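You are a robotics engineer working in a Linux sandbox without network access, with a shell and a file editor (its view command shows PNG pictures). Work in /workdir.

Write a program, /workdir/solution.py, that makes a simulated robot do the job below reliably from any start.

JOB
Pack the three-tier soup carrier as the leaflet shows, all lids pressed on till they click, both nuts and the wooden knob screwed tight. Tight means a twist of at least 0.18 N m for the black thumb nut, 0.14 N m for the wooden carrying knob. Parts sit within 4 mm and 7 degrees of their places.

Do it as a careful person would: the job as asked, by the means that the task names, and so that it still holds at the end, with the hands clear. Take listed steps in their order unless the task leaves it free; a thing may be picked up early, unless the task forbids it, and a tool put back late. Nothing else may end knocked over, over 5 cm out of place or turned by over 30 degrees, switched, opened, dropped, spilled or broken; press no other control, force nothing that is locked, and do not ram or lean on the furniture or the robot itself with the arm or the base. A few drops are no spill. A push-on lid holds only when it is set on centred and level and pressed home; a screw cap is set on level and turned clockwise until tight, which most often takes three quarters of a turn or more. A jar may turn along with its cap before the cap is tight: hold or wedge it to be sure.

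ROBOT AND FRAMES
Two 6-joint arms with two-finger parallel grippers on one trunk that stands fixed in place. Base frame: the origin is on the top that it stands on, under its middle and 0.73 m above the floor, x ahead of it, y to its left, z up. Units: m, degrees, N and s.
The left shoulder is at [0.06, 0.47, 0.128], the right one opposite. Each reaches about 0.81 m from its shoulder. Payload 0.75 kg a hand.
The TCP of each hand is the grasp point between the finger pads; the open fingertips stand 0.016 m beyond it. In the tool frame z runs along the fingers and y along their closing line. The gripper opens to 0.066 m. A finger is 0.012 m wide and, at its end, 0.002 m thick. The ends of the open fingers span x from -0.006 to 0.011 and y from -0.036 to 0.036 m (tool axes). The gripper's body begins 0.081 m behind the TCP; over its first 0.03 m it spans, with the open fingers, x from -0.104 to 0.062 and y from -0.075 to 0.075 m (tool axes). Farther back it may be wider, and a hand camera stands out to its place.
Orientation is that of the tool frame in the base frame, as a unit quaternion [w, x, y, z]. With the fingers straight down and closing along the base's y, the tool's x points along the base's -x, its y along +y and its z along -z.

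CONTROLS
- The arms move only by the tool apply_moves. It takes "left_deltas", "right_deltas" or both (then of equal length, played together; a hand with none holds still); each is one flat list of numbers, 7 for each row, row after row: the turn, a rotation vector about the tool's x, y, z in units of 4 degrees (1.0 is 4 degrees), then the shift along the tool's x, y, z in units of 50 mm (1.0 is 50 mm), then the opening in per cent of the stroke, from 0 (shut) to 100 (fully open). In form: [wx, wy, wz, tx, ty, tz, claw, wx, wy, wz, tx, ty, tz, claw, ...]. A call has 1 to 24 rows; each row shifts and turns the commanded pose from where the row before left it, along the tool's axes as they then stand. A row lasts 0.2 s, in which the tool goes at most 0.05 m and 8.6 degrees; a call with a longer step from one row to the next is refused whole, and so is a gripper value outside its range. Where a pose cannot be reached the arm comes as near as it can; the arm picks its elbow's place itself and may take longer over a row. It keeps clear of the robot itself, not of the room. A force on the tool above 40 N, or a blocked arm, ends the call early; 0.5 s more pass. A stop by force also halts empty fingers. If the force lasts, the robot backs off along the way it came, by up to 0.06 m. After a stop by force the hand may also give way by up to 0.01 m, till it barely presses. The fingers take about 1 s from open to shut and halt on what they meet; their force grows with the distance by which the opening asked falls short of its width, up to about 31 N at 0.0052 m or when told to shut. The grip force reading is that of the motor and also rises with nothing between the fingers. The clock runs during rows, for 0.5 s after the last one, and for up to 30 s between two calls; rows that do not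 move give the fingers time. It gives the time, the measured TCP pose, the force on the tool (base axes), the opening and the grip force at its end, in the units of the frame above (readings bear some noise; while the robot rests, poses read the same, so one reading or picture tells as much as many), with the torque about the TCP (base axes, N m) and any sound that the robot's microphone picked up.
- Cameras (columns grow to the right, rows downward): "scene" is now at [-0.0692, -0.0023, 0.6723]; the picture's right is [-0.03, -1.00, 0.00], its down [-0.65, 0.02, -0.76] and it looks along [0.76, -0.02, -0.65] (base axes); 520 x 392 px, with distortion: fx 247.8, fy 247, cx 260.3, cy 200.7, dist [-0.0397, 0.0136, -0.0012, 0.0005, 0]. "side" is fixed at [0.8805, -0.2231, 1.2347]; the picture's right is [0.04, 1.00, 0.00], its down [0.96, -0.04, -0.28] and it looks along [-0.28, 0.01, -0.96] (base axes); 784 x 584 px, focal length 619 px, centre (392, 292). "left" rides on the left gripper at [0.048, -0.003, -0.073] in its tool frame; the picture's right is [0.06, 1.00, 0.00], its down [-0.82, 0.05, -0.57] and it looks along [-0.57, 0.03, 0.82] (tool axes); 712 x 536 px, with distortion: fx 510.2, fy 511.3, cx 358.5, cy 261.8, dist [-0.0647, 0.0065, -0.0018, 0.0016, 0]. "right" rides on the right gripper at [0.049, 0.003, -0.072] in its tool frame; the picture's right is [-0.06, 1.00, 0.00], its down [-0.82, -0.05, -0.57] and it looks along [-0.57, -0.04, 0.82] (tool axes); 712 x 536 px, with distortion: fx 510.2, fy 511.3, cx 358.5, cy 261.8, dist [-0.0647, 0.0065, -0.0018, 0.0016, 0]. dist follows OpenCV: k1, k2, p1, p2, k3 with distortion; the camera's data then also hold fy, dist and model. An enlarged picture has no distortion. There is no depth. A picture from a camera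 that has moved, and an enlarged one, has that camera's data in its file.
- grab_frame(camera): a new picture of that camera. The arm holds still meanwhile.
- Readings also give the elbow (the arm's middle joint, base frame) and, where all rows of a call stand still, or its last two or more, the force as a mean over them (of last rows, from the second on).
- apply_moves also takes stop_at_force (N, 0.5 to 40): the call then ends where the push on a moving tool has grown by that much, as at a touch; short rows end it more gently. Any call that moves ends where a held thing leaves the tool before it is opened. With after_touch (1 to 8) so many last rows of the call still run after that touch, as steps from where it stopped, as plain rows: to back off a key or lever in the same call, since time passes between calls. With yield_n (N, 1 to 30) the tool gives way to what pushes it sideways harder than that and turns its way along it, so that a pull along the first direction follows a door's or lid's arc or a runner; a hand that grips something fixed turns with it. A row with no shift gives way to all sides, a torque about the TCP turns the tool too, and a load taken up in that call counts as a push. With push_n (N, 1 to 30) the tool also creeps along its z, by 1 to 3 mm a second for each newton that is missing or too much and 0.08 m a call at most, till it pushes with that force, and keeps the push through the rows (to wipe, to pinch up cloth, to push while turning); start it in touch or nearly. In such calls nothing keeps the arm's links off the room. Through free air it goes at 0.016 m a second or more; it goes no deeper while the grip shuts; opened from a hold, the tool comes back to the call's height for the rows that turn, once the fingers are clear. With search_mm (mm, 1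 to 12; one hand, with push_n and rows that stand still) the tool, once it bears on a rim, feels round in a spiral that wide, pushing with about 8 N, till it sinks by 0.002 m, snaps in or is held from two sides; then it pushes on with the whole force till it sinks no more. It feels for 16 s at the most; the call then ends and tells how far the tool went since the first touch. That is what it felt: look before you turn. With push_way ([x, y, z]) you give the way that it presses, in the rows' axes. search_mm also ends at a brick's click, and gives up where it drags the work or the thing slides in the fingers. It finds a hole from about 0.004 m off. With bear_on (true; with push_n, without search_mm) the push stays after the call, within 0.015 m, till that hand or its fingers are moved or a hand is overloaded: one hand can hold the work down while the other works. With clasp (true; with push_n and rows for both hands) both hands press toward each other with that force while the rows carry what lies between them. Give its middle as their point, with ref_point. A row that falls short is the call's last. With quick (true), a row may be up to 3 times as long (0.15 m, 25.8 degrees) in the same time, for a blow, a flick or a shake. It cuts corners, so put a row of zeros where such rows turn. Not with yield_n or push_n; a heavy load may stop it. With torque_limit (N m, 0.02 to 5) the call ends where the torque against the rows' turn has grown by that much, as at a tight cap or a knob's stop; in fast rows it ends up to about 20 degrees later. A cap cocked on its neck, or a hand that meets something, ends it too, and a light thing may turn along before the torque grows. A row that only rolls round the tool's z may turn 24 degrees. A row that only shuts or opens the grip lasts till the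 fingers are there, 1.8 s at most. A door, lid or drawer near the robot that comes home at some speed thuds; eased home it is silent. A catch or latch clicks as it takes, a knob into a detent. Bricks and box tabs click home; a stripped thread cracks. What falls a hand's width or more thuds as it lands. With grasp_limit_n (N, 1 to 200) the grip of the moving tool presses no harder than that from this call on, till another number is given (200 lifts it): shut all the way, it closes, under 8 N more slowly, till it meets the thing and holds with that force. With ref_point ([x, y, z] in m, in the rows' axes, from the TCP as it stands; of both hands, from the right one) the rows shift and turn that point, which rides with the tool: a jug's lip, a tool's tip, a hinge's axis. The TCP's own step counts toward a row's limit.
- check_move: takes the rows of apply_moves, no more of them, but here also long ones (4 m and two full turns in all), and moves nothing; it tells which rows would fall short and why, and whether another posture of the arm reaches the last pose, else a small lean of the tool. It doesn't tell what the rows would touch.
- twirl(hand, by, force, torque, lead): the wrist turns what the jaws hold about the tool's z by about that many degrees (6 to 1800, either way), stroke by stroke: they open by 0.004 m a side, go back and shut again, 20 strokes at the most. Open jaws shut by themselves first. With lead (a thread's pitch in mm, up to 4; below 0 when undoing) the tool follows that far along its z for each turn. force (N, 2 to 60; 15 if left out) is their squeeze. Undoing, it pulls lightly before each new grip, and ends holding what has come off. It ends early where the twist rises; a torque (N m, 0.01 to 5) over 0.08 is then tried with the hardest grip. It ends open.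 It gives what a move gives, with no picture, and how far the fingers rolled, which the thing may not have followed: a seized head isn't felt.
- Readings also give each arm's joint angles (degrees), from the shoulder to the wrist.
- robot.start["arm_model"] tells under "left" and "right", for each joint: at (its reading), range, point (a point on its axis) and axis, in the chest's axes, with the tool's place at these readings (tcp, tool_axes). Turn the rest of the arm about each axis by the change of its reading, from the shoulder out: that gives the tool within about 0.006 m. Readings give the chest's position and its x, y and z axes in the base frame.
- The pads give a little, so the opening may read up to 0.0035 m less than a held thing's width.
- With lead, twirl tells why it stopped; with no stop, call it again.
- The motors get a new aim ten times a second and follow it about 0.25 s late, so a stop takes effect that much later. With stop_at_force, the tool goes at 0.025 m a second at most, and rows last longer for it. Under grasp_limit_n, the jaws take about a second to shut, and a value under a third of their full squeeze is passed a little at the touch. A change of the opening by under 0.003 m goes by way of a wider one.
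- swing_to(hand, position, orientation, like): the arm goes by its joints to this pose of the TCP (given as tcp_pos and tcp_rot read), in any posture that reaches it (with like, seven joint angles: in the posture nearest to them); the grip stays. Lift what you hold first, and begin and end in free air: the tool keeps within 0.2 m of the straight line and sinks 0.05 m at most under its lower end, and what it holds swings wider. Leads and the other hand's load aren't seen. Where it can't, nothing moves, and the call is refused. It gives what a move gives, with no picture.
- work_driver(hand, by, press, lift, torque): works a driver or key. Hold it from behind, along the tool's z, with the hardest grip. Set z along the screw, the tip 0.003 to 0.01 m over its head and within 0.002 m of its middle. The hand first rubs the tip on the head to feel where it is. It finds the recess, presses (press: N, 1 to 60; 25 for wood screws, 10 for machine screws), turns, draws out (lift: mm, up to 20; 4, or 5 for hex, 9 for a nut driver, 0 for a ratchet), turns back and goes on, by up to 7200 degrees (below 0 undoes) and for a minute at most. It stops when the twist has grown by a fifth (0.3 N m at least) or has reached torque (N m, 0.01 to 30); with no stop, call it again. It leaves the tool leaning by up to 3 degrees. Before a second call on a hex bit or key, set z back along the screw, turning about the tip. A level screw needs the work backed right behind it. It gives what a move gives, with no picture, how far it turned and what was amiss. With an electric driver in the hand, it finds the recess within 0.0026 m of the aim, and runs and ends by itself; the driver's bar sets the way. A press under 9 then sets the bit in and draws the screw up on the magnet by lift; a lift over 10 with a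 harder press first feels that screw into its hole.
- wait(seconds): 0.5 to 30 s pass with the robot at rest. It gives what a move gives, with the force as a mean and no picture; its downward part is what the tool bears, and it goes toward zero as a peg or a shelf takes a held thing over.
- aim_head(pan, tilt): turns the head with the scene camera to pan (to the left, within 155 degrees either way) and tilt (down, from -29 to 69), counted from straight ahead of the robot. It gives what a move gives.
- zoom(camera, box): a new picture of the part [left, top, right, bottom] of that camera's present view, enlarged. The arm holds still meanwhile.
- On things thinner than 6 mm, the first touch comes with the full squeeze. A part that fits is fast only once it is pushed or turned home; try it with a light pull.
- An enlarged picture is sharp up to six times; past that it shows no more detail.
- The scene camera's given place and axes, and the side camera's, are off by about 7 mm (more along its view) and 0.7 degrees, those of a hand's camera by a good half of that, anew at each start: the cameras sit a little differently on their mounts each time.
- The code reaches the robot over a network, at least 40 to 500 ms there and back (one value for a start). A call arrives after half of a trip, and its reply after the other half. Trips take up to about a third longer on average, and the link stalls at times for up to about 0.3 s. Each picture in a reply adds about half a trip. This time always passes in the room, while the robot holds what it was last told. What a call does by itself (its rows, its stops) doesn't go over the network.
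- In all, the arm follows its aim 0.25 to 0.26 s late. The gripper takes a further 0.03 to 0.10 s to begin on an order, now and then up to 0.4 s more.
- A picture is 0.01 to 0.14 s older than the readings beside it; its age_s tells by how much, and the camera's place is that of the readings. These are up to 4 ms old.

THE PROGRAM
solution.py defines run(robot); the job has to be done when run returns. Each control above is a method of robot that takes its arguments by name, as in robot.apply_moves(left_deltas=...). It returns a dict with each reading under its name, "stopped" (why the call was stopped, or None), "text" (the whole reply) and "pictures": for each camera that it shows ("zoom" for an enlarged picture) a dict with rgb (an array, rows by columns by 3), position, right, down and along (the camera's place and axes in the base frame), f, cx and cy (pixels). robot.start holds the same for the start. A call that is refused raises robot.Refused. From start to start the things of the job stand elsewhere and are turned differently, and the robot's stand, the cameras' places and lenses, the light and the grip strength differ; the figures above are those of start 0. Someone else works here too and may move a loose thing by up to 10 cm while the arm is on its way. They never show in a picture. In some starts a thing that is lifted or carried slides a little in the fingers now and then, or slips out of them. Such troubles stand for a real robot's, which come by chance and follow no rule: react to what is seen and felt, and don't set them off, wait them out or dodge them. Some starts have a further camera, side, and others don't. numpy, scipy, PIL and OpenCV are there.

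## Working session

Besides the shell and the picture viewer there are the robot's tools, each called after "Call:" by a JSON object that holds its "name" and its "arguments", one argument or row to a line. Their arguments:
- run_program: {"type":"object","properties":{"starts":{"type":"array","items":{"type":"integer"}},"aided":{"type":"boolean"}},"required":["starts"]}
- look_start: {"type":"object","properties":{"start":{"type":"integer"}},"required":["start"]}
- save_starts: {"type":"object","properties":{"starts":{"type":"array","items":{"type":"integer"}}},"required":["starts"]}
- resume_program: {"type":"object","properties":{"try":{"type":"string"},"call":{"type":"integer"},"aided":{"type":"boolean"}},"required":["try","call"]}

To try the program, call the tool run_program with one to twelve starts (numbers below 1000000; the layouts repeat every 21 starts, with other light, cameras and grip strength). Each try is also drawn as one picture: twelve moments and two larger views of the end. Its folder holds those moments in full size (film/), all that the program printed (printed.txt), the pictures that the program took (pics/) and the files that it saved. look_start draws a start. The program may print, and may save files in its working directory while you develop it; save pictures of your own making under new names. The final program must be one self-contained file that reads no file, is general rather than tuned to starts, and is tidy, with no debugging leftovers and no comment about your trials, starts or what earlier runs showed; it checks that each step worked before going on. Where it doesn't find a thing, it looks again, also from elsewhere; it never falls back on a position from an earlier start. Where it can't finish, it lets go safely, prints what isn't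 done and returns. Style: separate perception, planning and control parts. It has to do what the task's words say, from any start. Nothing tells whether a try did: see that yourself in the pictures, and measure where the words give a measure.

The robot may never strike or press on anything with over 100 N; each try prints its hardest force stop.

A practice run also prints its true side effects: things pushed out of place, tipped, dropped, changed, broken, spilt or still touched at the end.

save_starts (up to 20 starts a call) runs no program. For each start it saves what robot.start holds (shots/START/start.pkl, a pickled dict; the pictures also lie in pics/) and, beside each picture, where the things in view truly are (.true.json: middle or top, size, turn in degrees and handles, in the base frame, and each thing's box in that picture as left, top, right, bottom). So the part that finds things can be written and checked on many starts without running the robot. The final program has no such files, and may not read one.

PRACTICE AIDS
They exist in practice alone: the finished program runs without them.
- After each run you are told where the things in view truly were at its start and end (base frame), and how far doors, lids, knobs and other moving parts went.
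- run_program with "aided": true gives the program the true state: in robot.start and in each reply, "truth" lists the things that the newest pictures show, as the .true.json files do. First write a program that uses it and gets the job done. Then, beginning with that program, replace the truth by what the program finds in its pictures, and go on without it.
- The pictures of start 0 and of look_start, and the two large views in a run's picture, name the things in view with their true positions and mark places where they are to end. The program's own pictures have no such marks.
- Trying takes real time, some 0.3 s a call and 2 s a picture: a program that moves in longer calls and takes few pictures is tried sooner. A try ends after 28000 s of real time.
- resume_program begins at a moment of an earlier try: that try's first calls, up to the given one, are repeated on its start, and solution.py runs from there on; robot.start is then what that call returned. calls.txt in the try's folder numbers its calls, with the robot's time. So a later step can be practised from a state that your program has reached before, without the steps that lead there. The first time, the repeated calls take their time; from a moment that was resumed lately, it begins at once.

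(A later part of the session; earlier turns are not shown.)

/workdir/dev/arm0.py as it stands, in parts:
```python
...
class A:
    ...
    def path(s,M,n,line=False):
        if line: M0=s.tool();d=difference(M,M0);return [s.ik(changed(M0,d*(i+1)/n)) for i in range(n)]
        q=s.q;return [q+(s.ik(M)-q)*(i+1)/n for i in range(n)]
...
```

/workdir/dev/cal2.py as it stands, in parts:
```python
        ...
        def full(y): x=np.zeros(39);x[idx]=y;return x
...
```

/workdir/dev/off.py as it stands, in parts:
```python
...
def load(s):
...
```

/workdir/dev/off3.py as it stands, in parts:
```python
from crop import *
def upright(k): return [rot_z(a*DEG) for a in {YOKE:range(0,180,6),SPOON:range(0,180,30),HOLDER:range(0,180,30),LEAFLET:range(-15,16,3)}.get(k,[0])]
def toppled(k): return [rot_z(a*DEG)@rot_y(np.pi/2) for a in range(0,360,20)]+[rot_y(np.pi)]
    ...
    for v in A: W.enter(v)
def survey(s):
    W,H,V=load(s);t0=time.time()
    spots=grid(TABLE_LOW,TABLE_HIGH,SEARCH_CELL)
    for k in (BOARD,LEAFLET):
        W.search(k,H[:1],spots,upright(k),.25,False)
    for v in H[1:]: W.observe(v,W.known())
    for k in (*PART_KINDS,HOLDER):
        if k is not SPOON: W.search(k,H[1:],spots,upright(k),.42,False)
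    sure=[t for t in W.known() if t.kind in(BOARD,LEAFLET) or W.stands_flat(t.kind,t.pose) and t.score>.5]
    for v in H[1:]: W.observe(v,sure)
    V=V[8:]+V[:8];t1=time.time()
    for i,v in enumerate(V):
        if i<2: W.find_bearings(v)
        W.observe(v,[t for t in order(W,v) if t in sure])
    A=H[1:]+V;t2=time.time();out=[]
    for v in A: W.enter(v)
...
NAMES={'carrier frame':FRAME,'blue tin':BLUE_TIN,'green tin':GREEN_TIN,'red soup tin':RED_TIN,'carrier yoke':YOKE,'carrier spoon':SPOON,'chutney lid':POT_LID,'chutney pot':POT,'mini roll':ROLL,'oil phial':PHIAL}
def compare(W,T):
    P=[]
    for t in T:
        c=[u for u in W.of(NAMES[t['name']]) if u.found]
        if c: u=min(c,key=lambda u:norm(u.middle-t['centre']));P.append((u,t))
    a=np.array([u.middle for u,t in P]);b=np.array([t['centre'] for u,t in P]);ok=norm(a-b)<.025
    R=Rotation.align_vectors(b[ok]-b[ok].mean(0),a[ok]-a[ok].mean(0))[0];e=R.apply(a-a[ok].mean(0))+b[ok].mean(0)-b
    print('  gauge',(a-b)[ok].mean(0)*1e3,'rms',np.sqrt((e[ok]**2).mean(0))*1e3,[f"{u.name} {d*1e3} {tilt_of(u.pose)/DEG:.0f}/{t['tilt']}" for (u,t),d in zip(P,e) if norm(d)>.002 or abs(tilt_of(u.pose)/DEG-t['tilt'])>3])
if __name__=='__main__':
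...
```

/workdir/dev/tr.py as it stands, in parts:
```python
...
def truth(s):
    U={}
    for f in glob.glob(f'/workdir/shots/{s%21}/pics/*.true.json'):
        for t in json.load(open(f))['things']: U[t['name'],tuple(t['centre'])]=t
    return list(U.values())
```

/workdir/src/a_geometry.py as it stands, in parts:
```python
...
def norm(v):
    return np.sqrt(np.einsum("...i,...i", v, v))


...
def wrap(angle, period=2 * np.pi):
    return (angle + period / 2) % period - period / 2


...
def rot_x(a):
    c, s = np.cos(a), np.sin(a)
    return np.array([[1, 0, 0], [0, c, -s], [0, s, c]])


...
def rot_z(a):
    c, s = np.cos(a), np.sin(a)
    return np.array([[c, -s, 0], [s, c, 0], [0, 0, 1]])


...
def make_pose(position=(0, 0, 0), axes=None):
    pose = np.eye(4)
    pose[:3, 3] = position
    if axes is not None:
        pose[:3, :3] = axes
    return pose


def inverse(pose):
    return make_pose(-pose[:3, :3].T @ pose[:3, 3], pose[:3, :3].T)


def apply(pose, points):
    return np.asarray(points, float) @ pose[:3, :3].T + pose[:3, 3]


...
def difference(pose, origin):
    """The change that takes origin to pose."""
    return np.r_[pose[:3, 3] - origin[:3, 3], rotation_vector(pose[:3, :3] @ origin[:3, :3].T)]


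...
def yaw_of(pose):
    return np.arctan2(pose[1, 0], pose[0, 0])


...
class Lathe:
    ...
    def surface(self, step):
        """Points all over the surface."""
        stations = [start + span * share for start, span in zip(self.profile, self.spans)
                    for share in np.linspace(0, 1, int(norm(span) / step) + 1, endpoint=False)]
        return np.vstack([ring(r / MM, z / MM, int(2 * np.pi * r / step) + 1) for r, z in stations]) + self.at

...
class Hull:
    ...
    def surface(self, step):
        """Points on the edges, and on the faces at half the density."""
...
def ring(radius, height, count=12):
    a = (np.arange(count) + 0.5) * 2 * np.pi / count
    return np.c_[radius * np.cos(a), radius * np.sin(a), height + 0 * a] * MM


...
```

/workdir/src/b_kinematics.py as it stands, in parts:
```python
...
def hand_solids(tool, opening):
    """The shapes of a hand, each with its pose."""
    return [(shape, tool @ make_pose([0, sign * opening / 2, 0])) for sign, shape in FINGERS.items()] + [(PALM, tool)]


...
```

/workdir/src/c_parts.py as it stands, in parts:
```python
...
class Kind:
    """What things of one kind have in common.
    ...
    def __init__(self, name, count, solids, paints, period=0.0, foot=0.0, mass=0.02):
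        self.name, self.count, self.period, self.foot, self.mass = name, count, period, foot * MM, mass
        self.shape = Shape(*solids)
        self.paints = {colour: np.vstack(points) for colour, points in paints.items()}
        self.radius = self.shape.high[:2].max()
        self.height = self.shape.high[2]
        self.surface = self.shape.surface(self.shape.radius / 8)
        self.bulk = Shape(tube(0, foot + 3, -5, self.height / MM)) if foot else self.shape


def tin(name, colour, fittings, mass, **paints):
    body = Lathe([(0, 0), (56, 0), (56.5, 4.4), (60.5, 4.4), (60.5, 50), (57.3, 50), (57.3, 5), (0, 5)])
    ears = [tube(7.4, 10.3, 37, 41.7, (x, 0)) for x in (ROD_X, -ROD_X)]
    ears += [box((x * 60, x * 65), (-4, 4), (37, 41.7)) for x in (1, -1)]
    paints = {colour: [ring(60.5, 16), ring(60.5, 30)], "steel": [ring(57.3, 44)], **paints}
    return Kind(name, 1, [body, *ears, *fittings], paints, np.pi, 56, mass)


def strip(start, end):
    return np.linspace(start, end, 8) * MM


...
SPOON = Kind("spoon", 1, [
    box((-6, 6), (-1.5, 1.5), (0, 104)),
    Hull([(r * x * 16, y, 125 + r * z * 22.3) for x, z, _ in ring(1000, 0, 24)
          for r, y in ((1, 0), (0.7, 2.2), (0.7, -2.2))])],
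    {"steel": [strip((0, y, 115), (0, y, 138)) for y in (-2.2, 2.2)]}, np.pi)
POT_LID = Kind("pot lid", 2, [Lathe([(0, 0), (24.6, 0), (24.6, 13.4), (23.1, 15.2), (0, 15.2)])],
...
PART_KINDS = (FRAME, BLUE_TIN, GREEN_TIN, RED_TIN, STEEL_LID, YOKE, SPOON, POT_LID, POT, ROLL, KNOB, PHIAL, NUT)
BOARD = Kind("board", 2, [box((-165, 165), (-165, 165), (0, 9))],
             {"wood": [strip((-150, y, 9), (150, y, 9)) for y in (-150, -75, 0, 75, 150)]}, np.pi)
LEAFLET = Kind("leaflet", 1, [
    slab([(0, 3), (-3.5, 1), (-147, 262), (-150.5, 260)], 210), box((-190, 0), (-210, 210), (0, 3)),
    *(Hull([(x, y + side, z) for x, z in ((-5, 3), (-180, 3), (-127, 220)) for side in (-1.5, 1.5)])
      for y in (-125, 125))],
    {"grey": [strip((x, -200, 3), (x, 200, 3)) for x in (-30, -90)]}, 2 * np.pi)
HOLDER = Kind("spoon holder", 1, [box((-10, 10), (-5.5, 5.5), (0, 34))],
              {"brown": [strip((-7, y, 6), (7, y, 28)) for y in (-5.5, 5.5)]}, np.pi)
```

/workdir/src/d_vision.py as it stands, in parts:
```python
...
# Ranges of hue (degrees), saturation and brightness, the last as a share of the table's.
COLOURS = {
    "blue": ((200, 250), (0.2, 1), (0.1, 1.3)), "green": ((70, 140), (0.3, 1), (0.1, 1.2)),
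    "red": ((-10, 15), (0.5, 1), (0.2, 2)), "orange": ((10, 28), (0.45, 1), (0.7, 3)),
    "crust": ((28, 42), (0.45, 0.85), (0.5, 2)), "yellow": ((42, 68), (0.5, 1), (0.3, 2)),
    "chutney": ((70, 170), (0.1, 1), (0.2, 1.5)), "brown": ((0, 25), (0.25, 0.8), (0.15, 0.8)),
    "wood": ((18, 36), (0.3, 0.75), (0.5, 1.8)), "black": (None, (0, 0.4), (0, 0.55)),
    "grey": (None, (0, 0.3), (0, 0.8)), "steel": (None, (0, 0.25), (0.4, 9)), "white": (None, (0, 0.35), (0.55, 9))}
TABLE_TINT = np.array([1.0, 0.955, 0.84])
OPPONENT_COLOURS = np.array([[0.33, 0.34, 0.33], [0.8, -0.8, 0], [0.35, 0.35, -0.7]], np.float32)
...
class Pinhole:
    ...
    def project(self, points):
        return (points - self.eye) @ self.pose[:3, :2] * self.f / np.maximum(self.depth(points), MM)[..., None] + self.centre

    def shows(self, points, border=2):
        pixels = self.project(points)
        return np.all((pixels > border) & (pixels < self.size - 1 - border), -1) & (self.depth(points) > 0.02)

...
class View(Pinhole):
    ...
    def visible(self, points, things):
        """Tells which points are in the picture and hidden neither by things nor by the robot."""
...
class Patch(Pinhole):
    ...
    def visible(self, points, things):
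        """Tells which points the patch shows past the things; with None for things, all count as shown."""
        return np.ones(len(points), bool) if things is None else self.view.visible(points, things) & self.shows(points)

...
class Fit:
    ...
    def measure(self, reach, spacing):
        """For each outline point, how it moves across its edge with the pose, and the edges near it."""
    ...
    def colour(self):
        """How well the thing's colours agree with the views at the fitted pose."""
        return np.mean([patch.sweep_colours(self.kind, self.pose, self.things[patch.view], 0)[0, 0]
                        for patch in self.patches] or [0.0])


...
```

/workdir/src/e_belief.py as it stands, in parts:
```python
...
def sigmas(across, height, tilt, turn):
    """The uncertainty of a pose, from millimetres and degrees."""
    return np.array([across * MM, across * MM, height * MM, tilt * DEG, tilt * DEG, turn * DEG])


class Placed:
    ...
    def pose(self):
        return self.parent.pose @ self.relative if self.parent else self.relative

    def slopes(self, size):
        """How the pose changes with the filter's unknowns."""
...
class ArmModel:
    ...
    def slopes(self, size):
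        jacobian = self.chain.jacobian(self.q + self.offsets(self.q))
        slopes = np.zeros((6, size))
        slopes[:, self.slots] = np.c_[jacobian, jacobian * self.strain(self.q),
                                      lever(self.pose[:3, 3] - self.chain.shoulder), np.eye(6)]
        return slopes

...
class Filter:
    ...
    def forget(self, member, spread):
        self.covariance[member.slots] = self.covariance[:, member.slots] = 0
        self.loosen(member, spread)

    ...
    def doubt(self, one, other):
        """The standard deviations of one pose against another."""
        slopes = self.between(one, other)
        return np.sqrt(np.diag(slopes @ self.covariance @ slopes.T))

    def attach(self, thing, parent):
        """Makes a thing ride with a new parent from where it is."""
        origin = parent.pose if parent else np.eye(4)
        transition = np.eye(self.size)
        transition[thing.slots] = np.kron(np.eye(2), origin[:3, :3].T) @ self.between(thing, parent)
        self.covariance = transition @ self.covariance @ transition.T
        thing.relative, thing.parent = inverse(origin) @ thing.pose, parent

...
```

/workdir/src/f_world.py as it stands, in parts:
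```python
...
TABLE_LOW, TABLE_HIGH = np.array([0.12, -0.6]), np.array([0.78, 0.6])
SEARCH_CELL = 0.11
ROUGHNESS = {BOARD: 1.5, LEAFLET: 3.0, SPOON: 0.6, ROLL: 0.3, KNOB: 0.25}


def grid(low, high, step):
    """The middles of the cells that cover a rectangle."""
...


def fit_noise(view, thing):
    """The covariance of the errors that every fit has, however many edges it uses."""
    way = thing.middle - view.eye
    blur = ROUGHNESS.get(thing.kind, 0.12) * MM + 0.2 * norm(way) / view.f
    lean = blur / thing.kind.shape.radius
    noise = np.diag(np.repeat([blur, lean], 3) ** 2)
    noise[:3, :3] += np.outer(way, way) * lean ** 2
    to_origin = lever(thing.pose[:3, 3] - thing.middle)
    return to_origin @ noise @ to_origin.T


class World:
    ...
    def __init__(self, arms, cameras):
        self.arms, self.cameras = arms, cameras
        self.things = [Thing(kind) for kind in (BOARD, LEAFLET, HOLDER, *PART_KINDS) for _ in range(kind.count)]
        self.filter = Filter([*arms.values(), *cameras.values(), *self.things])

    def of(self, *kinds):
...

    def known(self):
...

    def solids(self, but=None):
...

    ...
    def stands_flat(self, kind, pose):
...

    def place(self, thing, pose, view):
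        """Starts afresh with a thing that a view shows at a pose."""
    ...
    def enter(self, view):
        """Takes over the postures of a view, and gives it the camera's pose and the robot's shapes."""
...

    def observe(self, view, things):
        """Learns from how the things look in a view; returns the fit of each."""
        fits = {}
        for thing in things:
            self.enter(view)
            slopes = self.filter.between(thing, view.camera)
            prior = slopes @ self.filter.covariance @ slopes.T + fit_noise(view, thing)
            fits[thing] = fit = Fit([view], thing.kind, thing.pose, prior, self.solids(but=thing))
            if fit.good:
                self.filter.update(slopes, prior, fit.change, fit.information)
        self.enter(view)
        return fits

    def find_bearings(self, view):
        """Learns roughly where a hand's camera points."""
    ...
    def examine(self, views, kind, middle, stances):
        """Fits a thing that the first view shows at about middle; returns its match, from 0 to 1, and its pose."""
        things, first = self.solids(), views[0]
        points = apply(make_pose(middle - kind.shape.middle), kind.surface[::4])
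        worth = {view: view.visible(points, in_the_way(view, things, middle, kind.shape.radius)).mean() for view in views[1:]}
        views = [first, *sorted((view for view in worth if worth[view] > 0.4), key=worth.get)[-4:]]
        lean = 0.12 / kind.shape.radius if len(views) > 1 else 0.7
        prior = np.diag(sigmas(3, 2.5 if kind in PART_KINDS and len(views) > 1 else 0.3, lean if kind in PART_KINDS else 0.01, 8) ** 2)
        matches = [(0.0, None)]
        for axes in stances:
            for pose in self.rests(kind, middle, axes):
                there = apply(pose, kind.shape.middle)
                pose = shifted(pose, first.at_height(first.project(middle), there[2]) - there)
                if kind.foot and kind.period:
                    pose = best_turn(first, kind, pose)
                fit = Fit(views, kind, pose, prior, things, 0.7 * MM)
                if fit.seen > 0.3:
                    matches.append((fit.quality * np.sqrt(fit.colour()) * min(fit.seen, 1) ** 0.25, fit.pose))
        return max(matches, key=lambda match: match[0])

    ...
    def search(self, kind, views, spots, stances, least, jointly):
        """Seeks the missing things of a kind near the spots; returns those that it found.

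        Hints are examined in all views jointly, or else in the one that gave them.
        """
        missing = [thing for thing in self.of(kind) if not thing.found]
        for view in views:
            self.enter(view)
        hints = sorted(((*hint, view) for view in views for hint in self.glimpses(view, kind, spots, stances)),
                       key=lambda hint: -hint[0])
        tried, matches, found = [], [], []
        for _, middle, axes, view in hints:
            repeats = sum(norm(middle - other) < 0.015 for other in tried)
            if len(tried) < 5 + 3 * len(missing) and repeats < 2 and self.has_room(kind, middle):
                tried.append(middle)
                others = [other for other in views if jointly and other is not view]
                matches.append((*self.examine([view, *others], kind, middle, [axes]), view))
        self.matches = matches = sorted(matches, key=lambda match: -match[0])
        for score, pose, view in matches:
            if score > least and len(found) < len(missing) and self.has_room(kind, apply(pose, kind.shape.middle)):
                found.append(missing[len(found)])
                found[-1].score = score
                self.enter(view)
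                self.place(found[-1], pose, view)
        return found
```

```bash
cd /workdir && cat > /tmp/t.py <<'EOF'
import sys;sys.path.insert(0,'/workdir/dev')
from off3 import *
from collections import defaultdict
C=defaultdict(list)
for s in(0,1,2,3,7,8,9,10,11,13):
    W,H,V=load(s);D=pickle.load(open(f'/tmp/sv{s}.pkl','rb'))
    for t,p in zip(W.things,D): t.relative=p
    y=W.of(YOKE)[0];T={t['name']:np.array(t['centre']) for t in truth(s)}
    p=T['carrier spoon']-T['carrier yoke']+y.middle;p[2]=.009
    W.of(HOLDER)[0].relative=W.of(SPOON)[0].relative=make_pose(p,rot_z(np.pi/2))
    b=max(W.of(BOARD),key=lambda b:b.pose[1,3]);print(s,(p-b.pose[:3,3])*1e3,[c.table_colour for c in W.cameras.values()])
    for v,p in zip(H+V,D[-2]):
        v.pose=p;v.robot=hand_solids(p@inverse(D[-1][v.camera.name]),.066)[:2] if v in V else []
        if v is H[0]: continue
        hsv=cv2.cvtColor((v.rgb*(TABLE_TINT/v.camera.table_colour)).astype('f4'),cv2.COLOR_RGB2HSV)
        for t in W.known():
            for c,P in t.kind.paints.items():
                P=apply(t.pose,P);P=P[v.visible(P,W.solids())]
                if len(P)>1: x=hsv[tuple(v.project(P).round().astype(int).T[::-1])];x[:,0]=wrap(x[:,0]-120,360)+120;C[t.name,c].append(np.median(x,0))
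np.set_printoptions(precision=2)
for k,x in C.items(): q=np.percentile(x,[3,15,50,85,97],0).T;print(k,q[0].round(),q[1],q[2])
EOF
python /tmp/t.py
```

```text
0 [ 13.7 -60.1   9. ] [array([203., 188., 173.]), array([174., 166., 152.]), array([154., 144., 131.])]
1 [ 10.9 -59.8   9.1] [array([195., 181., 163.]), array([171., 163., 150.]), array([153., 145., 131.])]
2 [ 13.4 -60.8   9. ] [array([220., 201., 184.]), array([199., 178., 162.]), array([184., 171., 154.])]
3 [ 12.3 -58.9   9. ] [array([152., 143., 130.]), array([159., 150., 134.]), array([160., 149., 134.])]
7 [ 11.6 -60.4   9.1] [array([216., 197., 174.]), array([186., 169., 147.]), array([208., 200., 180.])]
8 [ 10.  -58.8   9. ] [array([162., 149., 134.]), array([150., 140., 132.]), array([139., 132., 122.])]
9 [ 14.6 -60.6   9. ] [array([171., 159., 148.]), array([172. , 156. , 142.5]), array([179., 161., 151.])]
10 [ 11.9 -61.2   9. ] [array([187., 168., 141.]), array([189., 166., 137.]), array([165., 149., 126.])]
11 [  9.7 -59.7   9.1] [array([214., 197., 174.]), array([173., 164., 148.]), array([173., 169., 155.])]
13 [ 11.2 -60.4   9.1] [array([162., 154., 148.]), array([175., 155., 143.]), array([135., 128., 119.])]
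('board', 'wood') [30. 31. 35. 45. 60.] [0.1  0.14 0.2  0.46 0.48] [0.65 0.77 0.88 1.01 1.15]
('spoon holder', 'brown') [27. 29. 32. 43. 46.] [0.12 0.17 0.23 0.7  0.73] [0.3  0.33 0.71 0.92 1.09]
('red tin', 'red') [ 9. 14. 32. 41. 55.] [0.06 0.18 0.41 0.64 0.73] [0.35 0.45 0.79 0.95 1.13]
('red tin', 'steel') [30. 33. 40. 44. 98.] [0.05 0.11 0.26 0.36 0.48] [0.44 0.51 0.72 0.93 1.2 ]
('red tin', 'yellow') [31. 32. 42. 44. 95.] [0.05 0.14 0.27 0.79 0.81] [0.52 0.66 0.81 0.94 1.15]
('steel lid', 'steel') [30. 32. 42. 47. 59.] [0.06 0.08 0.17 0.41 0.49] [0.53 0.67 0.8  0.96 1.11]
('steel lid', 'black') [ 20.  30.  39.  44. 136.] [0.04 0.06 0.17 0.3  0.5 ] [0.24 0.27 0.82 1.05 1.2 ]
('yoke', 'steel') [31. 33. 42. 46. 78.] [0.03 0.06 0.19 0.25 0.48] [0.5  0.62 0.76 0.96 1.15]
('spoon', 'steel') [31. 33. 41. 44. 45.] [0.1  0.16 0.2  0.34 0.78] [0.35 0.52 0.76 0.97 1.13]
('phial', 'yellow') [19. 32. 42. 50. 60.] [0.07 0.13 0.22 0.71 0.78] [0.36 0.48 0.76 0.94 1.15]
('phial', 'black') [ 11.  31.  38.  47. 185.] [0.03 0.06 0.17 0.38 0.66] [0.25 0.28 0.78 0.96 1.2 ]
('nut', 'black') [14. 31. 40. 47. 83.] [0.03 0.07 0.17 0.36 0.7 ] [0.24 0.32 0.79 1.01 1.28]
('frame', 'steel') [ 30.  37.  46. 106. 193.] [0.01 0.03 0.15 0.36 0.71] [0.43 0.71 0.93 1.35 1.61]
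('pot lid', 'orange') [22. 24. 41. 48. 79.] [0.07 0.1  0.19 0.66 0.76] [0.27 0.66 0.97 1.21 1.32]
('pot', 'white') [29. 33. 43. 50. 77.] [0.07 0.1  0.15 0.37 0.48] [0.36 0.7  0.95 1.05 1.25]
('pot', 'chutney') [ 29.  34.  48.  96. 109.] [0.07 0.11 0.19 0.35 0.49] [0.32 0.58 0.82 1.06 1.27]
('roll', 'crust') [31. 33. 36. 48. 60.] [0.08 0.12 0.22 0.52 0.55] [0.37 0.79 0.97 1.09 1.26]
('knob', 'brown') [23. 25. 35. 44. 47.] [0.09 0.13 0.2  0.5  0.61] [0.34 0.46 0.76 0.98 1.14]
('blue tin', 'blue') [ 27.  33.  45. 147. 215.] [0.06 0.11 0.23 0.35 0.44] [0.29 0.32 0.83 1.05 1.1 ]
('blue tin', 'steel') [30. 38. 44. 52. 61.] [0.08 0.12 0.16 0.19 0.41] [0.5  0.54 0.83 1.05 1.15]
('green tin', 'green') [33. 42. 55. 70. 79.] [0.06 0.08 0.16 0.49 0.54] [0.24 0.3  0.92 1.11 1.17]
('green tin', 'steel') [33. 40. 46. 60. 75.] [0.06 0.07 0.14 0.19 0.45] [0.41 0.59 0.87 1.06 1.15]
('leaflet', 'grey') [33. 38. 43. 51. 57.] [0.1  0.13 0.18 0.29 0.5 ] [0.21 0.25 0.44 1.15 1.2 ]
```

```bash
cd /workdir && sed -i 's/    W,H,V=load(s);D=/    W,H,V=load(s);V=V[8:]+V[:8];D=/; s/;print(s,(p-b.*$//' /tmp/t.py && python /tmp/t.py; cp /tmp/t.py dev/colours.py
```

```text
('board', 'wood') [30. 31. 32. 34. 35.] [0.36 0.39 0.43 0.48 0.5 ] [0.76 0.81 0.89 0.96 1.02]
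('spoon holder', 'brown') [27. 28. 29. 31. 33.] [0.43 0.53 0.65 0.7  0.73] [0.29 0.32 0.36 0.64 0.83]
('red tin', 'red') [ 9. 11. 14. 25. 29.] [0.34 0.44 0.66 0.72 0.75] [0.44 0.46 0.6  0.72 0.79]
('red tin', 'steel') [36. 38. 40. 42. 45.] [0.14 0.24 0.32 0.36 0.38] [0.48 0.52 0.61 0.73 0.9 ]
('red tin', 'yellow') [42. 43. 44. 45. 46.] [0.57 0.71 0.79 0.85 0.88] [0.59 0.68 0.75 0.84 0.89]
('steel lid', 'steel') [36. 43. 46. 56. 79.] [0.03 0.05 0.07 0.09 0.11] [0.64 0.67 0.73 0.81 1.21]
('steel lid', 'black') [ 16.  25.  35. 147. 228.] [0.02 0.03 0.04 0.07 0.09] [0.24 0.25 0.29 0.38 0.59]
('yoke', 'steel') [ 32.  39.  51. 105. 175.] [0.02 0.04 0.06 0.1  0.12] [0.44 0.62 0.75 1.32 1.53]
('spoon', 'steel') [30. 32. 34. 37. 41.] [0.14 0.19 0.28 0.34 0.47] [0.51 0.53 0.57 0.65 0.71]
('phial', 'yellow') [37. 42. 46. 53. 55.] [0.41 0.47 0.66 0.74 0.78] [0.44 0.49 0.6  0.73 0.87]
('phial', 'black') [ 26.  30.  37.  82. 204.] [0.02 0.03 0.06 0.14 0.36] [0.23 0.26 0.31 0.48 0.72]
('nut', 'black') [ 26.  30.  37. 114. 207.] [0.02 0.03 0.07 0.13 0.47] [0.17 0.25 0.34 0.56 0.75]
('frame', 'steel') [ 34.  43.  68. 160. 207.] [0.01 0.02 0.05 0.08 0.11] [0.41 0.56 0.88 1.44 1.61]
('pot lid', 'orange') [21. 23. 26. 28. 35.] [0.23 0.49 0.72 0.78 0.83] [1.   1.14 1.24 1.31 1.38]
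('pot', 'white') [33. 38. 46. 60. 83.] [0.06 0.07 0.1  0.16 0.32] [0.71 0.86 0.99 1.12 1.24]
('pot', 'chutney') [ 85.  90.  94. 100. 111.] [0.1  0.16 0.31 0.55 0.6 ] [0.45 0.51 0.61 0.81 1.02]
('roll', 'crust') [33. 34. 36. 38. 40.] [0.42 0.49 0.52 0.55 0.59] [0.82 0.94 1.03 1.12 1.18]
('knob', 'brown') [22. 23. 24. 26. 27.] [0.26 0.38 0.48 0.53 0.66] [0.33 0.44 0.52 0.6  0.68]
('blue tin', 'blue') [ 23.  38. 162. 222. 231.] [0.09 0.14 0.23 0.32 0.36] [0.28 0.3  0.35 0.53 0.62]
('blue tin', 'steel') [41. 43. 46. 52. 70.] [0.09 0.12 0.14 0.17 0.18] [0.5  0.53 0.59 0.73 0.94]
('green tin', 'green') [53. 61. 72. 78. 87.] [0.38 0.43 0.48 0.52 0.54] [0.23 0.28 0.33 0.44 0.52]
('green tin', 'steel') [43. 46. 48. 60. 69.] [0.1  0.14 0.16 0.18 0.21] [0.56 0.58 0.66 0.73 0.98]
('leaflet', 'grey') [36. 40. 44. 51. 57.] [0.07 0.09 0.18 0.2  0.21] [0.21 0.25 0.37 0.66 0.82]
```

```bash
cd /workdir && python - <<'EOF'
s=open('/workdir/src/d_vision.py').read()
a=s.index("COLOURS = {");b=s.index("TABLE_TINT")
s=s[:a]+'''COLOURS = {
    "blue": ((195, 250), (0.12, 1), (0.1, 1)), "green": ((58, 120), (0.35, 1), (0.1, 0.8)),
    "red": ((0, 22), (0.45, 1), (0.3, 1)), "orange": ((16, 29), (0.4, 1), (0.9, 3)),
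    "crust": ((33, 41), (0.45, 0.7), (0.7, 1.4)), "yellow": ((41, 62), (0.45, 1), (0.35, 1.3)),
    "chutney": ((75, 150), (0.1, 1), (0.3, 1.3)), "brown": ((15, 31), (0.3, 0.85), (0.15, 0.7)),
    "wood": ((26, 36), (0.35, 0.6), (0.65, 1.3)), "black": (None, (0, 0.3), (0, 0.55)),
    "grey": (None, (0, 0.35), (0, 0.8)), "steel": (None, (0, 0.13), (0.4, 9)), "white": (None, (0, 0.25), (0.6, 9))}
'''+s[b:]
open('/workdir/src/d_vision.py','w').write(s)
s=open('/workdir/src/c_parts.py').read()
s=s.replace('"steel": [ring(57.3, 44)]','"grey": [ring(57.3, 44)]').replace('{"steel": [strip((0, y, 115)','{"grey": [strip((0, y, 115)')
s=s.replace('''if foot else self.shape
''','''if foot else self.shape

    def stances(self, toppled=False):
        """The axes with which such a thing may stand, or else lie."""
        turns = [rot_z(turn) for turn in np.arange(0, 2 * np.pi, min(0.009 / self.radius, 0.5))]
        if not toppled:
            return turns[:1] if self.foot else turns[:(len(turns) + 1) // 2]
        turns = [rot_z(turn) for turn in np.arange(0, 2 * np.pi, 0.009 / self.shape.radius)]
        return [turn @ rot_x(np.pi / 2) for turn in turns] + [rot_x(np.pi)]
''')
open('/workdir/src/c_parts.py','w').write(s)
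s=open('/workdir/src/f_world.py').read()
s=s.replace("SEARCH_CELL = 0.11\n","SEARCH_CELL = 0.11\nFAIR_MATCH = 0.38\n")
s=s.replace("def fit_noise","TABLE_SPOTS = grid(TABLE_LOW, TABLE_HIGH, SEARCH_CELL)\n\n\ndef fit_noise")
s=s.replace('''        """Learns from how the things look in a view; returns the fit of each."""
        fits = {}
        for thing in things:
''','''        """Learns from how the things look in a view, from the plainest on; returns the fit of each."""
        def plainness(thing):
            share = view.visible(apply(thing.pose, thing.kind.surface[::5]), []).mean()
            return share ** 2 * thing.kind.shape.radius ** 0.3 / ROUGHNESS.get(thing.kind, 0.12)

        self.enter(view)
        fits = {}
        for thing in sorted(things, key=plainness, reverse=True):
''')
s+='''
    def sketch(self, overview, tiles):
        """Finds what the head's camera shows."""
        self.search(BOARD, [overview], TABLE_SPOTS, [rot_z(turn * DEG) for turn in (-4, 0, 4)], 0.25, False)
        self.search(LEAFLET, [overview], TABLE_SPOTS, [rot_z(turn * DEG) for turn in range(-18, 19, 3)], 0.25, False)
        for tile in tiles:
            self.observe(tile, self.known())
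        for kind in (*PART_KINDS, HOLDER):
            if kind is not SPOON:
                self.search(kind, tiles, TABLE_SPOTS, kind.stances(), 0.45, False)

    def calibrate(self, views):
        """Learns the arms' errors from how their cameras see the things that plainly stand flat."""
        marks = [thing for thing in self.known() if self.stands_flat(thing.kind, thing.pose)]

        def wealth(view):
            self.enter(view)
            return view.visible(np.array([thing.middle for thing in marks]), []).sum()

        for view in sorted(views, key=lambda view: (view.camera.parent is None, wealth(view)), reverse=True):
            self.enter(view)
            if self.filter.doubt(view.camera, None)[3:].max() > 2 * DEG:
                self.find_bearings(view)
            self.observe(view, marks)

    def review(self, views):
        """Fits each part to all views at once, and gives up those that they do not bear out."""
        for view in views:
            self.enter(view)
        for thing in (thing for thing in self.known() if thing.kind not in (BOARD, LEAFLET)):
            pose, middle, thing.relative = thing.pose, thing.middle, None
            first = max((view for view in views if not view.camera.parent),
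                        key=lambda view: view.shows(apply(pose, thing.kind.surface)).mean())
            others = [view for view in views if view.camera.parent]
            thing.score, fitted = self.examine([first, *others], thing.kind, middle, [rot_z(yaw_of(pose))])
            if thing.score > FAIR_MATCH:
                self.place(thing, fitted, first)

    def refine(self, views):
        """Goes through the views once more, from the present estimate."""
        self.filter.covariance *= 10
        for thing in self.known():
            flat = self.stands_flat(thing.kind, thing.pose)
            self.filter.forget(thing, sigmas(2, 0.2, 0.15, 2) if flat else sigmas(2, 2, 0.1 / thing.kind.shape.radius, 2))
        for view in views:
            self.observe(view, self.known())

    def complete(self, views):
        """Seeks all missing things in the views."""
        for kind in (HOLDER, *PART_KINDS):
            for toppled in (False, True):
                if not all(thing.found for thing in self.of(kind)) and not (toppled and kind.radius > 0.03):
                    found = self.search(kind, views, TABLE_SPOTS, kind.stances(toppled), FAIR_MATCH, True)
                    for view in views:
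                        self.observe(view, found)
'''
s=s.replace('''        for kind in (HOLDER, *PART_KINDS):
            for toppled''','''        holder, spoon = self.of(HOLDER, SPOON)
        for kind in (HOLDER, *PART_KINDS):
            if kind is SPOON and holder.found and not spoon.found:
                self.search(SPOON, views, [holder.pose[:2, 3]], [holder.pose[:3, :3]], FAIR_MATCH, True)
            for toppled''')
s=s.replace('''                    found = self.search(kind, views, TABLE_SPOTS, kind.stances(toppled), FAIR_MATCH, True)
                    for view in views:
                        self.observe(view, found)
''','''                    self.search(kind, views, TABLE_SPOTS, kind.stances(toppled), FAIR_MATCH, True)
''')
s=s.replace('''                self.place(found[-1], pose, view)
        return found''','''                self.place(found[-1], pose, view)
        for view in views if jointly else ():
            self.observe(view, found)
        return found''')
open('/workdir/src/f_world.py','w').write(s)
s=open('/workdir/dev/off3.py').read()
a=s.index("def upright");b=s.index("NAMES=")
s=s[:a]+'''def survey(s):
    W,H,V=load(s);T=[time.time()];A=H[1:]+V
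    W.sketch(H[0],H[1:]);m0=[t.name for t in W.things if not t.found];T+=[time.time()]
    for f in(W.calibrate,W.review,W.refine,W.complete): f(A);T+=[time.time()]
    print(s,'times',np.diff(T),m0,'missing',[t.name for t in W.things if not t.found],[f'{t.name} {t.score:.2f}' for t in W.known() if t.score<.52 and t.kind not in(BOARD,LEAFLET)])
    for v in A: W.enter(v)
    return W,H,V
'''+s[b:]
open('/workdir/dev/off3.py','w').write(s)
EOF
(python dev/off3.py 0 1 2 3 7 > /tmp/o1 2>&1 & python dev/off3.py 8 9 10 11 13 > /tmp/o2 2>&1; wait); cat /tmp/o1 /tmp/o2
```

```text
0 times [24.7  3.6  2.8  2.7 62.2] ['spoon', 'nut', 'nut'] missing ['spoon holder', 'spoon'] ['blue tin 0.51', 'red tin 0.51', 'phial 0.45', 'phial 0.43', 'nut 0.51']
  gauge [ 6.9 -4.4 -0. ] rms [0.5 0.9 0.3] ['red tin [-0.9  2.  -0.4] 0/0', 'roll [ 1.2 -0.8  0.2] 17/0']
1 times [22.4  3.6  2.7  2.7  0.6] ['spoon'] missing [] ['spoon holder 0.50', 'blue tin 0.50']
  gauge [ 8.  -3.9 -0. ] rms [0.8 0.9 0.4] ['red tin [-1.4  1.8 -0.7] 0/0']
2 times [24.5  3.6  2.5  2.6 52.5] ['spoon'] missing ['spoon holder', 'spoon'] ['blue tin 0.49']
  gauge [-0.2  2.6 -0. ] rms [0.7 1.1 0.4] ['red tin [-1.3  1.8 -0.6] 0/0', 'phial [0.2 2.4 0. ] 0/0']
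3 times [22.8  3.3  2.5  2.4 51.6] ['spoon', 'nut'] missing ['spoon holder'] ['blue tin 0.49', 'spoon 0.51', 'nut 0.48']
  gauge [-1.  -2.3 -0.1] rms [0.6 0.8 0.4] ['roll [-0.9  1.3  0.2] 22/0', 'spoon [-181.3 -416.1  -77.5] 91/2']
7 times [19.7  3.7  2.9  3.7 81.4] ['spoon'] missing ['spoon holder', 'spoon'] ['blue tin 0.51', 'green tin 0.47', 'phial 0.51']
  gauge [ 0.8 -3.3  0. ] rms [0.5 0.8 0.4] ['roll [-0.6 -0.4  0.7] 3/16']
8 times [24.6  3.6  2.8  2.7 73.7] ['spoon', 'phial', 'phial'] missing ['spoon holder', 'spoon'] ['blue tin 0.49', 'phial 0.51']
  gauge [ 1.1 -6.  -0.1] rms [0.7 0.8 0.5] ['phial [ 1.5  0.6 -1.2] 90/89', 'yoke [-0.4  1.2  1.3] 3/0']
9 times [25.5  3.3  2.5  2.3 25.6] ['spoon'] missing ['spoon holder'] ['blue tin 0.52', 'red tin 0.52', 'spoon 0.48', 'phial 0.50', 'nut 0.46', 'nut 0.49']
  gauge [ 3.6 -2.4 -0.5] rms [0.5 0.9 1. ] ['green tin [ 1.3 -1.4 -0.8] 0/0', 'red tin [ 0.2  2.2 -2.9] 1/0', 'spoon [341.6 -92.4  -8.5] 1/2']
10 times [20.7  3.3  2.2  2.5  0.6] ['spoon'] missing [] ['spoon holder 0.47', 'green tin 0.52', 'red tin 0.51', 'phial 0.51']
  gauge [ 1.8  2.2 -0.1] rms [0.9 1.  0.3] ['red tin [-0.9  1.9 -0.4] 0/0', 'pot [ 1.7 -1.2 -0.4] 21/21', 'spoon [2.2 1.4 0.1] 1/2']
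11 times [21.4  3.5  1.8  2.5 66.3] ['spoon', 'roll', 'phial'] missing ['spoon holder', 'spoon'] ['blue tin 0.42', 'red tin 0.52', 'phial 0.51', 'phial 0.48']
  gauge [-5.7 -6.8 -0.2] rms [0.6 0.9 0.5] ['green tin [ 1.5 -1.8 -0.1] 0/0', 'red tin [-0.8  2.   0.1] 0/0']
13 times [25.   3.4  2.6  3.9  4.6] ['spoon', 'phial'] missing [] ['spoon holder 0.51', 'blue tin 0.49', 'phial 0.52', 'nut 0.51']
  gauge [ 4.5  0.9 -0. ] rms [0.8 0.9 0.3] ['red tin [-0.9  1.8 -0.5] 0/0', 'phial [-1.8  1.1 -0. ] 0/0']
```

```bash
cd /workdir && python - <<'EOF'
s=open('/workdir/src/c_parts.py').read()
s+='''HELD_SPOON = Kind("spoon in its holder", 1, [*HOLDER.shape.solids, *SPOON.shape.solids],
                  {colour: [points] for kind in (HOLDER, SPOON) for colour, points in kind.paints.items()}, np.pi)
'''
open('/workdir/src/c_parts.py','w').write(s)
s=open('/workdir/src/f_world.py').read()
s=s.replace("(BOARD, LEAFLET, HOLDER, *PART_KINDS)","(BOARD, LEAFLET, HELD_SPOON, *PART_KINDS)")
s=s.replace('''        for kind in (*PART_KINDS, HOLDER):
            if kind is not SPOON:
                self.search(kind, tiles, TABLE_SPOTS, kind.stances(), 0.45, False)
''','''        for kind in (HELD_SPOON if kind is SPOON else kind for kind in PART_KINDS):
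            self.search(kind, tiles, TABLE_SPOTS, kind.stances(), FAIR_MATCH, False)
''')
a=s.index("        holder, spoon = self.of(HOLDER, SPOON)")
s=s[:a]+'''        for kind in PART_KINDS:
            if kind is SPOON and self.of(HELD_SPOON):
                self.find_spoon(views)
                continue
            for toppled in (False, True):
                if not all(thing.found for thing in self.of(kind)) and not (toppled and kind.radius > 0.03):
                    self.search(kind, views, TABLE_SPOTS, kind.stances(toppled), FAIR_MATCH, True)

    def find_spoon(self, views):
        """Seeks the spoon and its holder as one thing, and then follows each on its own."""
        holder, spoon = self.of(HELD_SPOON, SPOON)
        if holder.found or self.search(HELD_SPOON, views, TABLE_SPOTS, HELD_SPOON.stances(), FAIR_MATCH, True):
            holder.kind, spoon.parent, spoon.relative, spoon.score = HOLDER, holder, np.eye(4), 1
            self.filter.forget(spoon, sigmas(1, 0.3, 2, 4))
            self.filter.attach(spoon, None)
            for view in views:
                self.observe(view, [spoon])
'''
s=s.replace("noise[:3, :3] += np.outer(way, way) * lean ** 2","noise[:3, :3] += np.outer(way, way) * (2.5 * lean) ** 2")
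s=s.replace("matches.append((fit.quality * np.sqrt(fit.colour()) * min(fit.seen, 1) ** 0.25, fit.pose))","""likely = 1 if self.stands_flat(kind, pose) else 0.96
                    matches.append((likely * fit.quality * np.sqrt(fit.colour()) * min(fit.seen, 1) ** 0.25, fit.pose))""")
s=s.replace("SPOON: 0.6,","SPOON: 0.4, HELD_SPOON: 1.5, HOLDER: 0.5,")
open('/workdir/src/f_world.py','w').write(s)
s=open('/workdir/dev/off3.py').read()
s=s.replace("print('  gauge',","print('  scale%',round(100*np.sum(e[ok]*(b[ok]-b[ok].mean(0)))/np.sum((b[ok]-b[ok].mean(0))**2),2),")
open('/workdir/dev/off3.py','w').write(s)
EOF
(python dev/off3.py 0 1 2 3 7 > /tmp/o1 2>&1 & python dev/off3.py 8 9 10 11 13 > /tmp/o2 2>&1; wait); cat /tmp/o1 /tmp/o2
```

```text
0 times [33.5  4.8  3.2  3.1 22.1] ['spoon', 'nut'] missing ['spoon in its holder', 'spoon'] ['blue tin 0.51', 'steel lid 0.48', 'phial 0.41', 'nut 0.43', 'nut 0.50']
  scale% 0.38 [  6.  -10.1  -0.1] rms [0.5 0.9 0.3] ['red tin [-0.9  1.9 -0.2] 0/0', 'roll [ 0.9 -0.6  0.3] 18/0']
1 times [29.7  4.8  3.4  3.4  0.1] ['spoon'] missing [] ['spoon in its holder 0.44', 'blue tin 0.50', 'red tin 0.46', 'phial 0.46']
  scale% 0.33 [ 6.9 -3.2 -0.2] rms [0.8 0.8 0.5] ['red tin [-1.4  1.8 -1.3] 1/0', 'spoon [1.7 1.2 0. ] 1/2']
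2 times [29.4  4.1  2.9  3.1  0.1] ['spoon'] missing [] ['spoon in its holder 0.45', 'blue tin 0.49']
  scale% 0.4 [-0.6  3.2 -0. ] rms [0.7 1.  0.3] ['red tin [-1.4  1.5 -0.5] 0/0']
3 times [26.6  3.9  2.9  2.8  0.1] ['spoon'] missing [] ['spoon in its holder 0.52', 'blue tin 0.50', 'nut 0.42']
  scale% 0.34 [-1.1 -2.5 -0.2] rms [0.6 0.8 0.4] []
7 times [22.6  3.6  2.1  2.8  0.1] ['spoon'] missing [] ['spoon in its holder 0.46', 'blue tin 0.50', 'green tin 0.47', 'red tin 0.47', 'yoke 0.51', 'knob 0.41', 'phial 0.41', 'phial 0.42', 'nut 0.46']
  scale% 0.35 [ 2.  -5.1 -0. ] rms [0.8 0.8 0.4] ['roll [-0.7 -0.6  0.6] 5/16', 'spoon [ 2.1  1.  -0.1] 1/2']
8 times [31.4  5.2  3.7  3.5 18.5] ['spoon', 'phial'] missing [] ['blue tin 0.48', 'red tin 0.52']
  scale% 0.39 [ 1.2 -5.9 -0.1] rms [0.8 1.  0.5] ['yoke [-0.7  1.4  1.3] 3/0']
9 times [34.6  4.5  3.2  3.3  0.1] ['spoon'] missing [] ['spoon in its holder 0.40', 'blue tin 0.52', 'red tin 0.47', 'steel lid 0.50', 'knob 0.52', 'phial 0.51', 'phial 0.38', 'nut 0.43', 'nut 0.44']
  scale% 0.35 [ 5.3 -2.2 -0.3] rms [0.7 0.9 0.7] ['red tin [-1.2  1.8 -2. ] 1/0', 'spoon [2.  1.3 0.3] 1/2']
10 times [26.7  4.1  3.3  2.4 16.3] ['spoon'] missing ['spoon in its holder', 'spoon'] ['blue tin 0.52', 'green tin 0.51', 'red tin 0.50', 'yoke 0.46', 'pot lid 0.45', 'pot 0.51', 'roll 0.50', 'phial 0.43', 'phial 0.51', 'nut 0.47']
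  scale% 0.38 [ 4.1 -1.  -0.1] rms [0.7 0.9 0.3] []
11 times [23.8  4.   1.9  2.9 13.7] ['spoon', 'roll', 'phial'] missing [] ['spoon in its holder 0.45', 'blue tin 0.40', 'red tin 0.51', 'yoke 0.47', 'phial 0.49', 'phial 0.47']
  scale% 0.38 [-5.2 -7.3 -0.2] rms [0.8 0.9 0.5] ['green tin [ 1.5 -1.7 -0. ] 0/0', 'spoon [2.1 1.3 0. ] 1/2']
13 times [22.8  3.   1.9  2.4  4.5] ['spoon', 'roll', 'phial'] missing [] ['spoon in its holder 0.42', 'blue tin 0.49', 'green tin 0.52', 'nut 0.49']
  scale% 0.39 [ 4.8  1.  -0.1] rms [0.8 0.9 0.3] ['red tin [-1.   1.8 -0.4] 0/0', 'spoon [ 1.7  1.2 -0.2] 1/2']
```

```bash
cd /workdir && cat > dev/anchor.py <<'EOF'
from off3 import *
def restored(s):
    W,H,V=load(s);D=pickle.load(open(f'/tmp/sv{s}.pkl','rb'));A=H[1:]+V
    W.things[3].kind=HOLDER
    for t,p in zip(W.things,D): t.relative=p
    for v,p in list(zip(H+V,D[-2]))*2:
        W.enter(v);W.filter.measure(v.camera.slopes(W.filter.size),difference(p,v.pose),sigmas(1,1,.1,.1))
    return W,H,V,A
def anchor(W,s):
    for t in truth(s):
        k=NAMES[t['name']]
        if t['tilt'] or k in(SPOON,YOKE,ROLL): continue
        u=min([u for u in W.of(k) if u.found],key=lambda u:norm(u.middle-t['centre']))
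        yield u,np.array(t['centre'])
if __name__=='__main__':
  np.set_printoptions(precision=2);DR=[];E=[]
  for s in(2,7,9,11,13):
    W,H,V,A=restored(s);W.refine(A)
    P=list(anchor(W,s));a=np.array([u.middle for u,c in P]);b=np.array([c for u,c in P]);a[:,2]=b[:,2]=0
    R=Rotation.align_vectors(a-a.mean(0),b-b.mean(0))[0];b=R.apply(b-b.mean(0))+a.mean(0)
    for it in range(2):
        W.refine([])
        for (u,_),c in zip(P,b): W.filter.measure(u.slopes(W.filter.size)[:2],(c-u.middle)[:2],np.full(2,.0003))
        dr=[]
        for v in A:
            W.observe(v,W.known())
            if v in V: dr.append(v.camera.parent.errors[18:]/[MM,MM,MM,DEG,DEG,DEG])
    DR.append(dr);compare(W,truth(s))
    for h in SIDES: e=W.arms[h].errors;print(s,h,e[:6]/DEG,e[7:11]/DEG,e[12:15]/MM,e[15:18]/DEG,difference(W.cameras[h].relative,W.cameras[h].read_mount)[:3]/MM)
  print(np.c_[np.mean(DR,0),np.std(DR,0)])
EOF
python dev/anchor.py
```

```text
  scale% 0.03 [-0.52  3.25  0.01] rms [0.35 0.23 0.39] []
2 left [-0.44  0.53  0.07  3.01  1.43 -1.16] [-0.   -0.03 -0.87 -0.21] [ 2.18 -1.72  1.04] [ 0.36 -0.35 -0.1 ] [-1.09 -0.74 -1.53]
2 right [-0.54 -0.76 -0.63  2.6  -0.09  6.68] [ 0.01  0.39  0.06 -0.57] [ 0.65 -0.71  0.05] [-0.14  0.85 -0.02] [-2.08 -3.47 -5.2 ]
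  scale% 0.06 [ 1.99 -5.08 -0.01] rms [0.57 0.19 0.43] ['roll [-0.39 -0.14  0.6 ] 7/16']
7 left [ 1.09  0.18  0.01 -4.63  0.08  4.32] [-0.03 -0.21  0.08  0.33] [4.7  1.74 1.33] [-0.1  -0.06  0.05] [ 4.97 -4.26 -1.82]
7 right [ 1.5   0.4  -0.48  2.47 -0.47  4.27] [-0.02  0.26  0.5   0.04] [-3.08 -4.74  0.9 ] [ 0.26 -0.28 -2.63] [0.24 7.37 0.56]
  scale% 0.06 [ 5.41 -2.08 -0.22] rms [0.62 0.18 0.53] ['spoon [2.13 0.4  0.46] 1/2']
9 left [-0.5   0.09  0.13  1.3  -0.6   0.67] [-0.    0.05 -1.08 -0.36] [7.49 0.64 3.07] [ 0.2   0.11 -0.3 ] [-0.15 -3.64 -2.72]
9 right [-0.56 -0.25 -0.29 -1.23 -2.24  1.88] [ 0.02  0.27 -0.19 -0.77] [-4.85  2.17 -1.08] [-0.11  0.25  0.48] [-7.25  2.8   1.53]
  scale% 0.06 [-5.16 -7.41 -0.25] rms [0.54 0.24 0.48] []
11 left [ 0.99  0.24 -1.26 -4.96  0.61  0.11] [-0.01  0.34 -1.35 -0.76] [-1.46  1.5  -5.27] [-0.24  0.09 -0.06] [-4.7   2.95 -7.28]
11 right [ 0.99 -0.07 -0.07 -0.52  2.56  3.9 ] [-0.02 -0.08  0.27  0.13] [-0.09 -5.    1.27] [-0.15  0.15 -1.12] [ 5.21 -6.72 -1.2 ]
  scale% 0.06 [ 4.76  1.17 -0.06] rms [0.48 0.19 0.39] []
13 left [ 0.64 -0.01 -0.29 -1.3   0.28  5.47] [-0.02 -0.01 -0.81 -0.07] [ 4.45  1.89 -1.37] [ 0.11  0.14 -0.19] [ 1.37  0.54 -1.41]
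13 right [ 0.43 -0.4   0.27 -1.21 -1.27 -1.93] [-0.03 -0.13  0.39  0.7 ] [1.42 2.49 3.37] [-0.2   0.37 -0.05] [-2.18  0.82  3.67]
[[ 0.02  0.02 -0.   -0.01  0.01 -0.    0.03  0.03  0.03  0.01  0.01  0.01]
 [-0.01  0.01 -0.   -0.01 -0.   -0.01  0.03  0.03  0.01  0.01  0.    0.01]
 [ 0.02 -0.03  0.04  0.    0.    0.02  0.02  0.03  0.05  0.01  0.01  0.01]
 [-0.   -0.01 -0.03  0.   -0.    0.02  0.01  0.03  0.03  0.    0.01  0.02]
 [ 0.02  0.03 -0.01 -0.    0.01  0.01  0.02  0.04  0.05  0.01  0.01  0.01]
 [ 0.01  0.07 -0.02 -0.01  0.    0.01  0.01  0.04  0.01  0.01  0.01  0.02]
 [-0.03  0.05 -0.01 -0.   -0.   -0.01  0.01  0.03  0.02  0.01  0.    0.02]
 [-0.03 -0.05 -0.01 -0.   -0.    0.03  0.02  0.04  0.04  0.01  0.01  0.01]
 [ 0.03 -0.07 -0.01  0.01 -0.02 -0.01  0.07  0.08  0.04  0.03  0.01  0.03]
 [ 0.03 -0.03  0.02 -0.01 -0.01 -0.01  0.03  0.04  0.06  0.01  0.01  0.02]
 [-0.01  0.03  0.02  0.01 -0.01 -0.01  0.04  0.04  0.05  0.01  0.01  0.03]
 [ 0.   -0.05  0.06 -0.    0.   -0.01  0.04  0.02  0.04  0.    0.01  0.02]
 [ 0.04  0.04  0.09  0.   -0.02 -0.02  0.09  0.07  0.07  0.02  0.02  0.04]
 [ 0.    0.03  0.02  0.02  0.01 -0.01  0.12  0.1   0.07  0.02  0.02  0.02]
 [-0.03 -0.01 -0.1  -0.01  0.02  0.    0.04  0.12  0.11  0.02  0.02  0.03]
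 [ 0.16 -0.06  0.01 -0.    0.   -0.02  0.15  0.03  0.07  0.01  0.01  0.02]]
```

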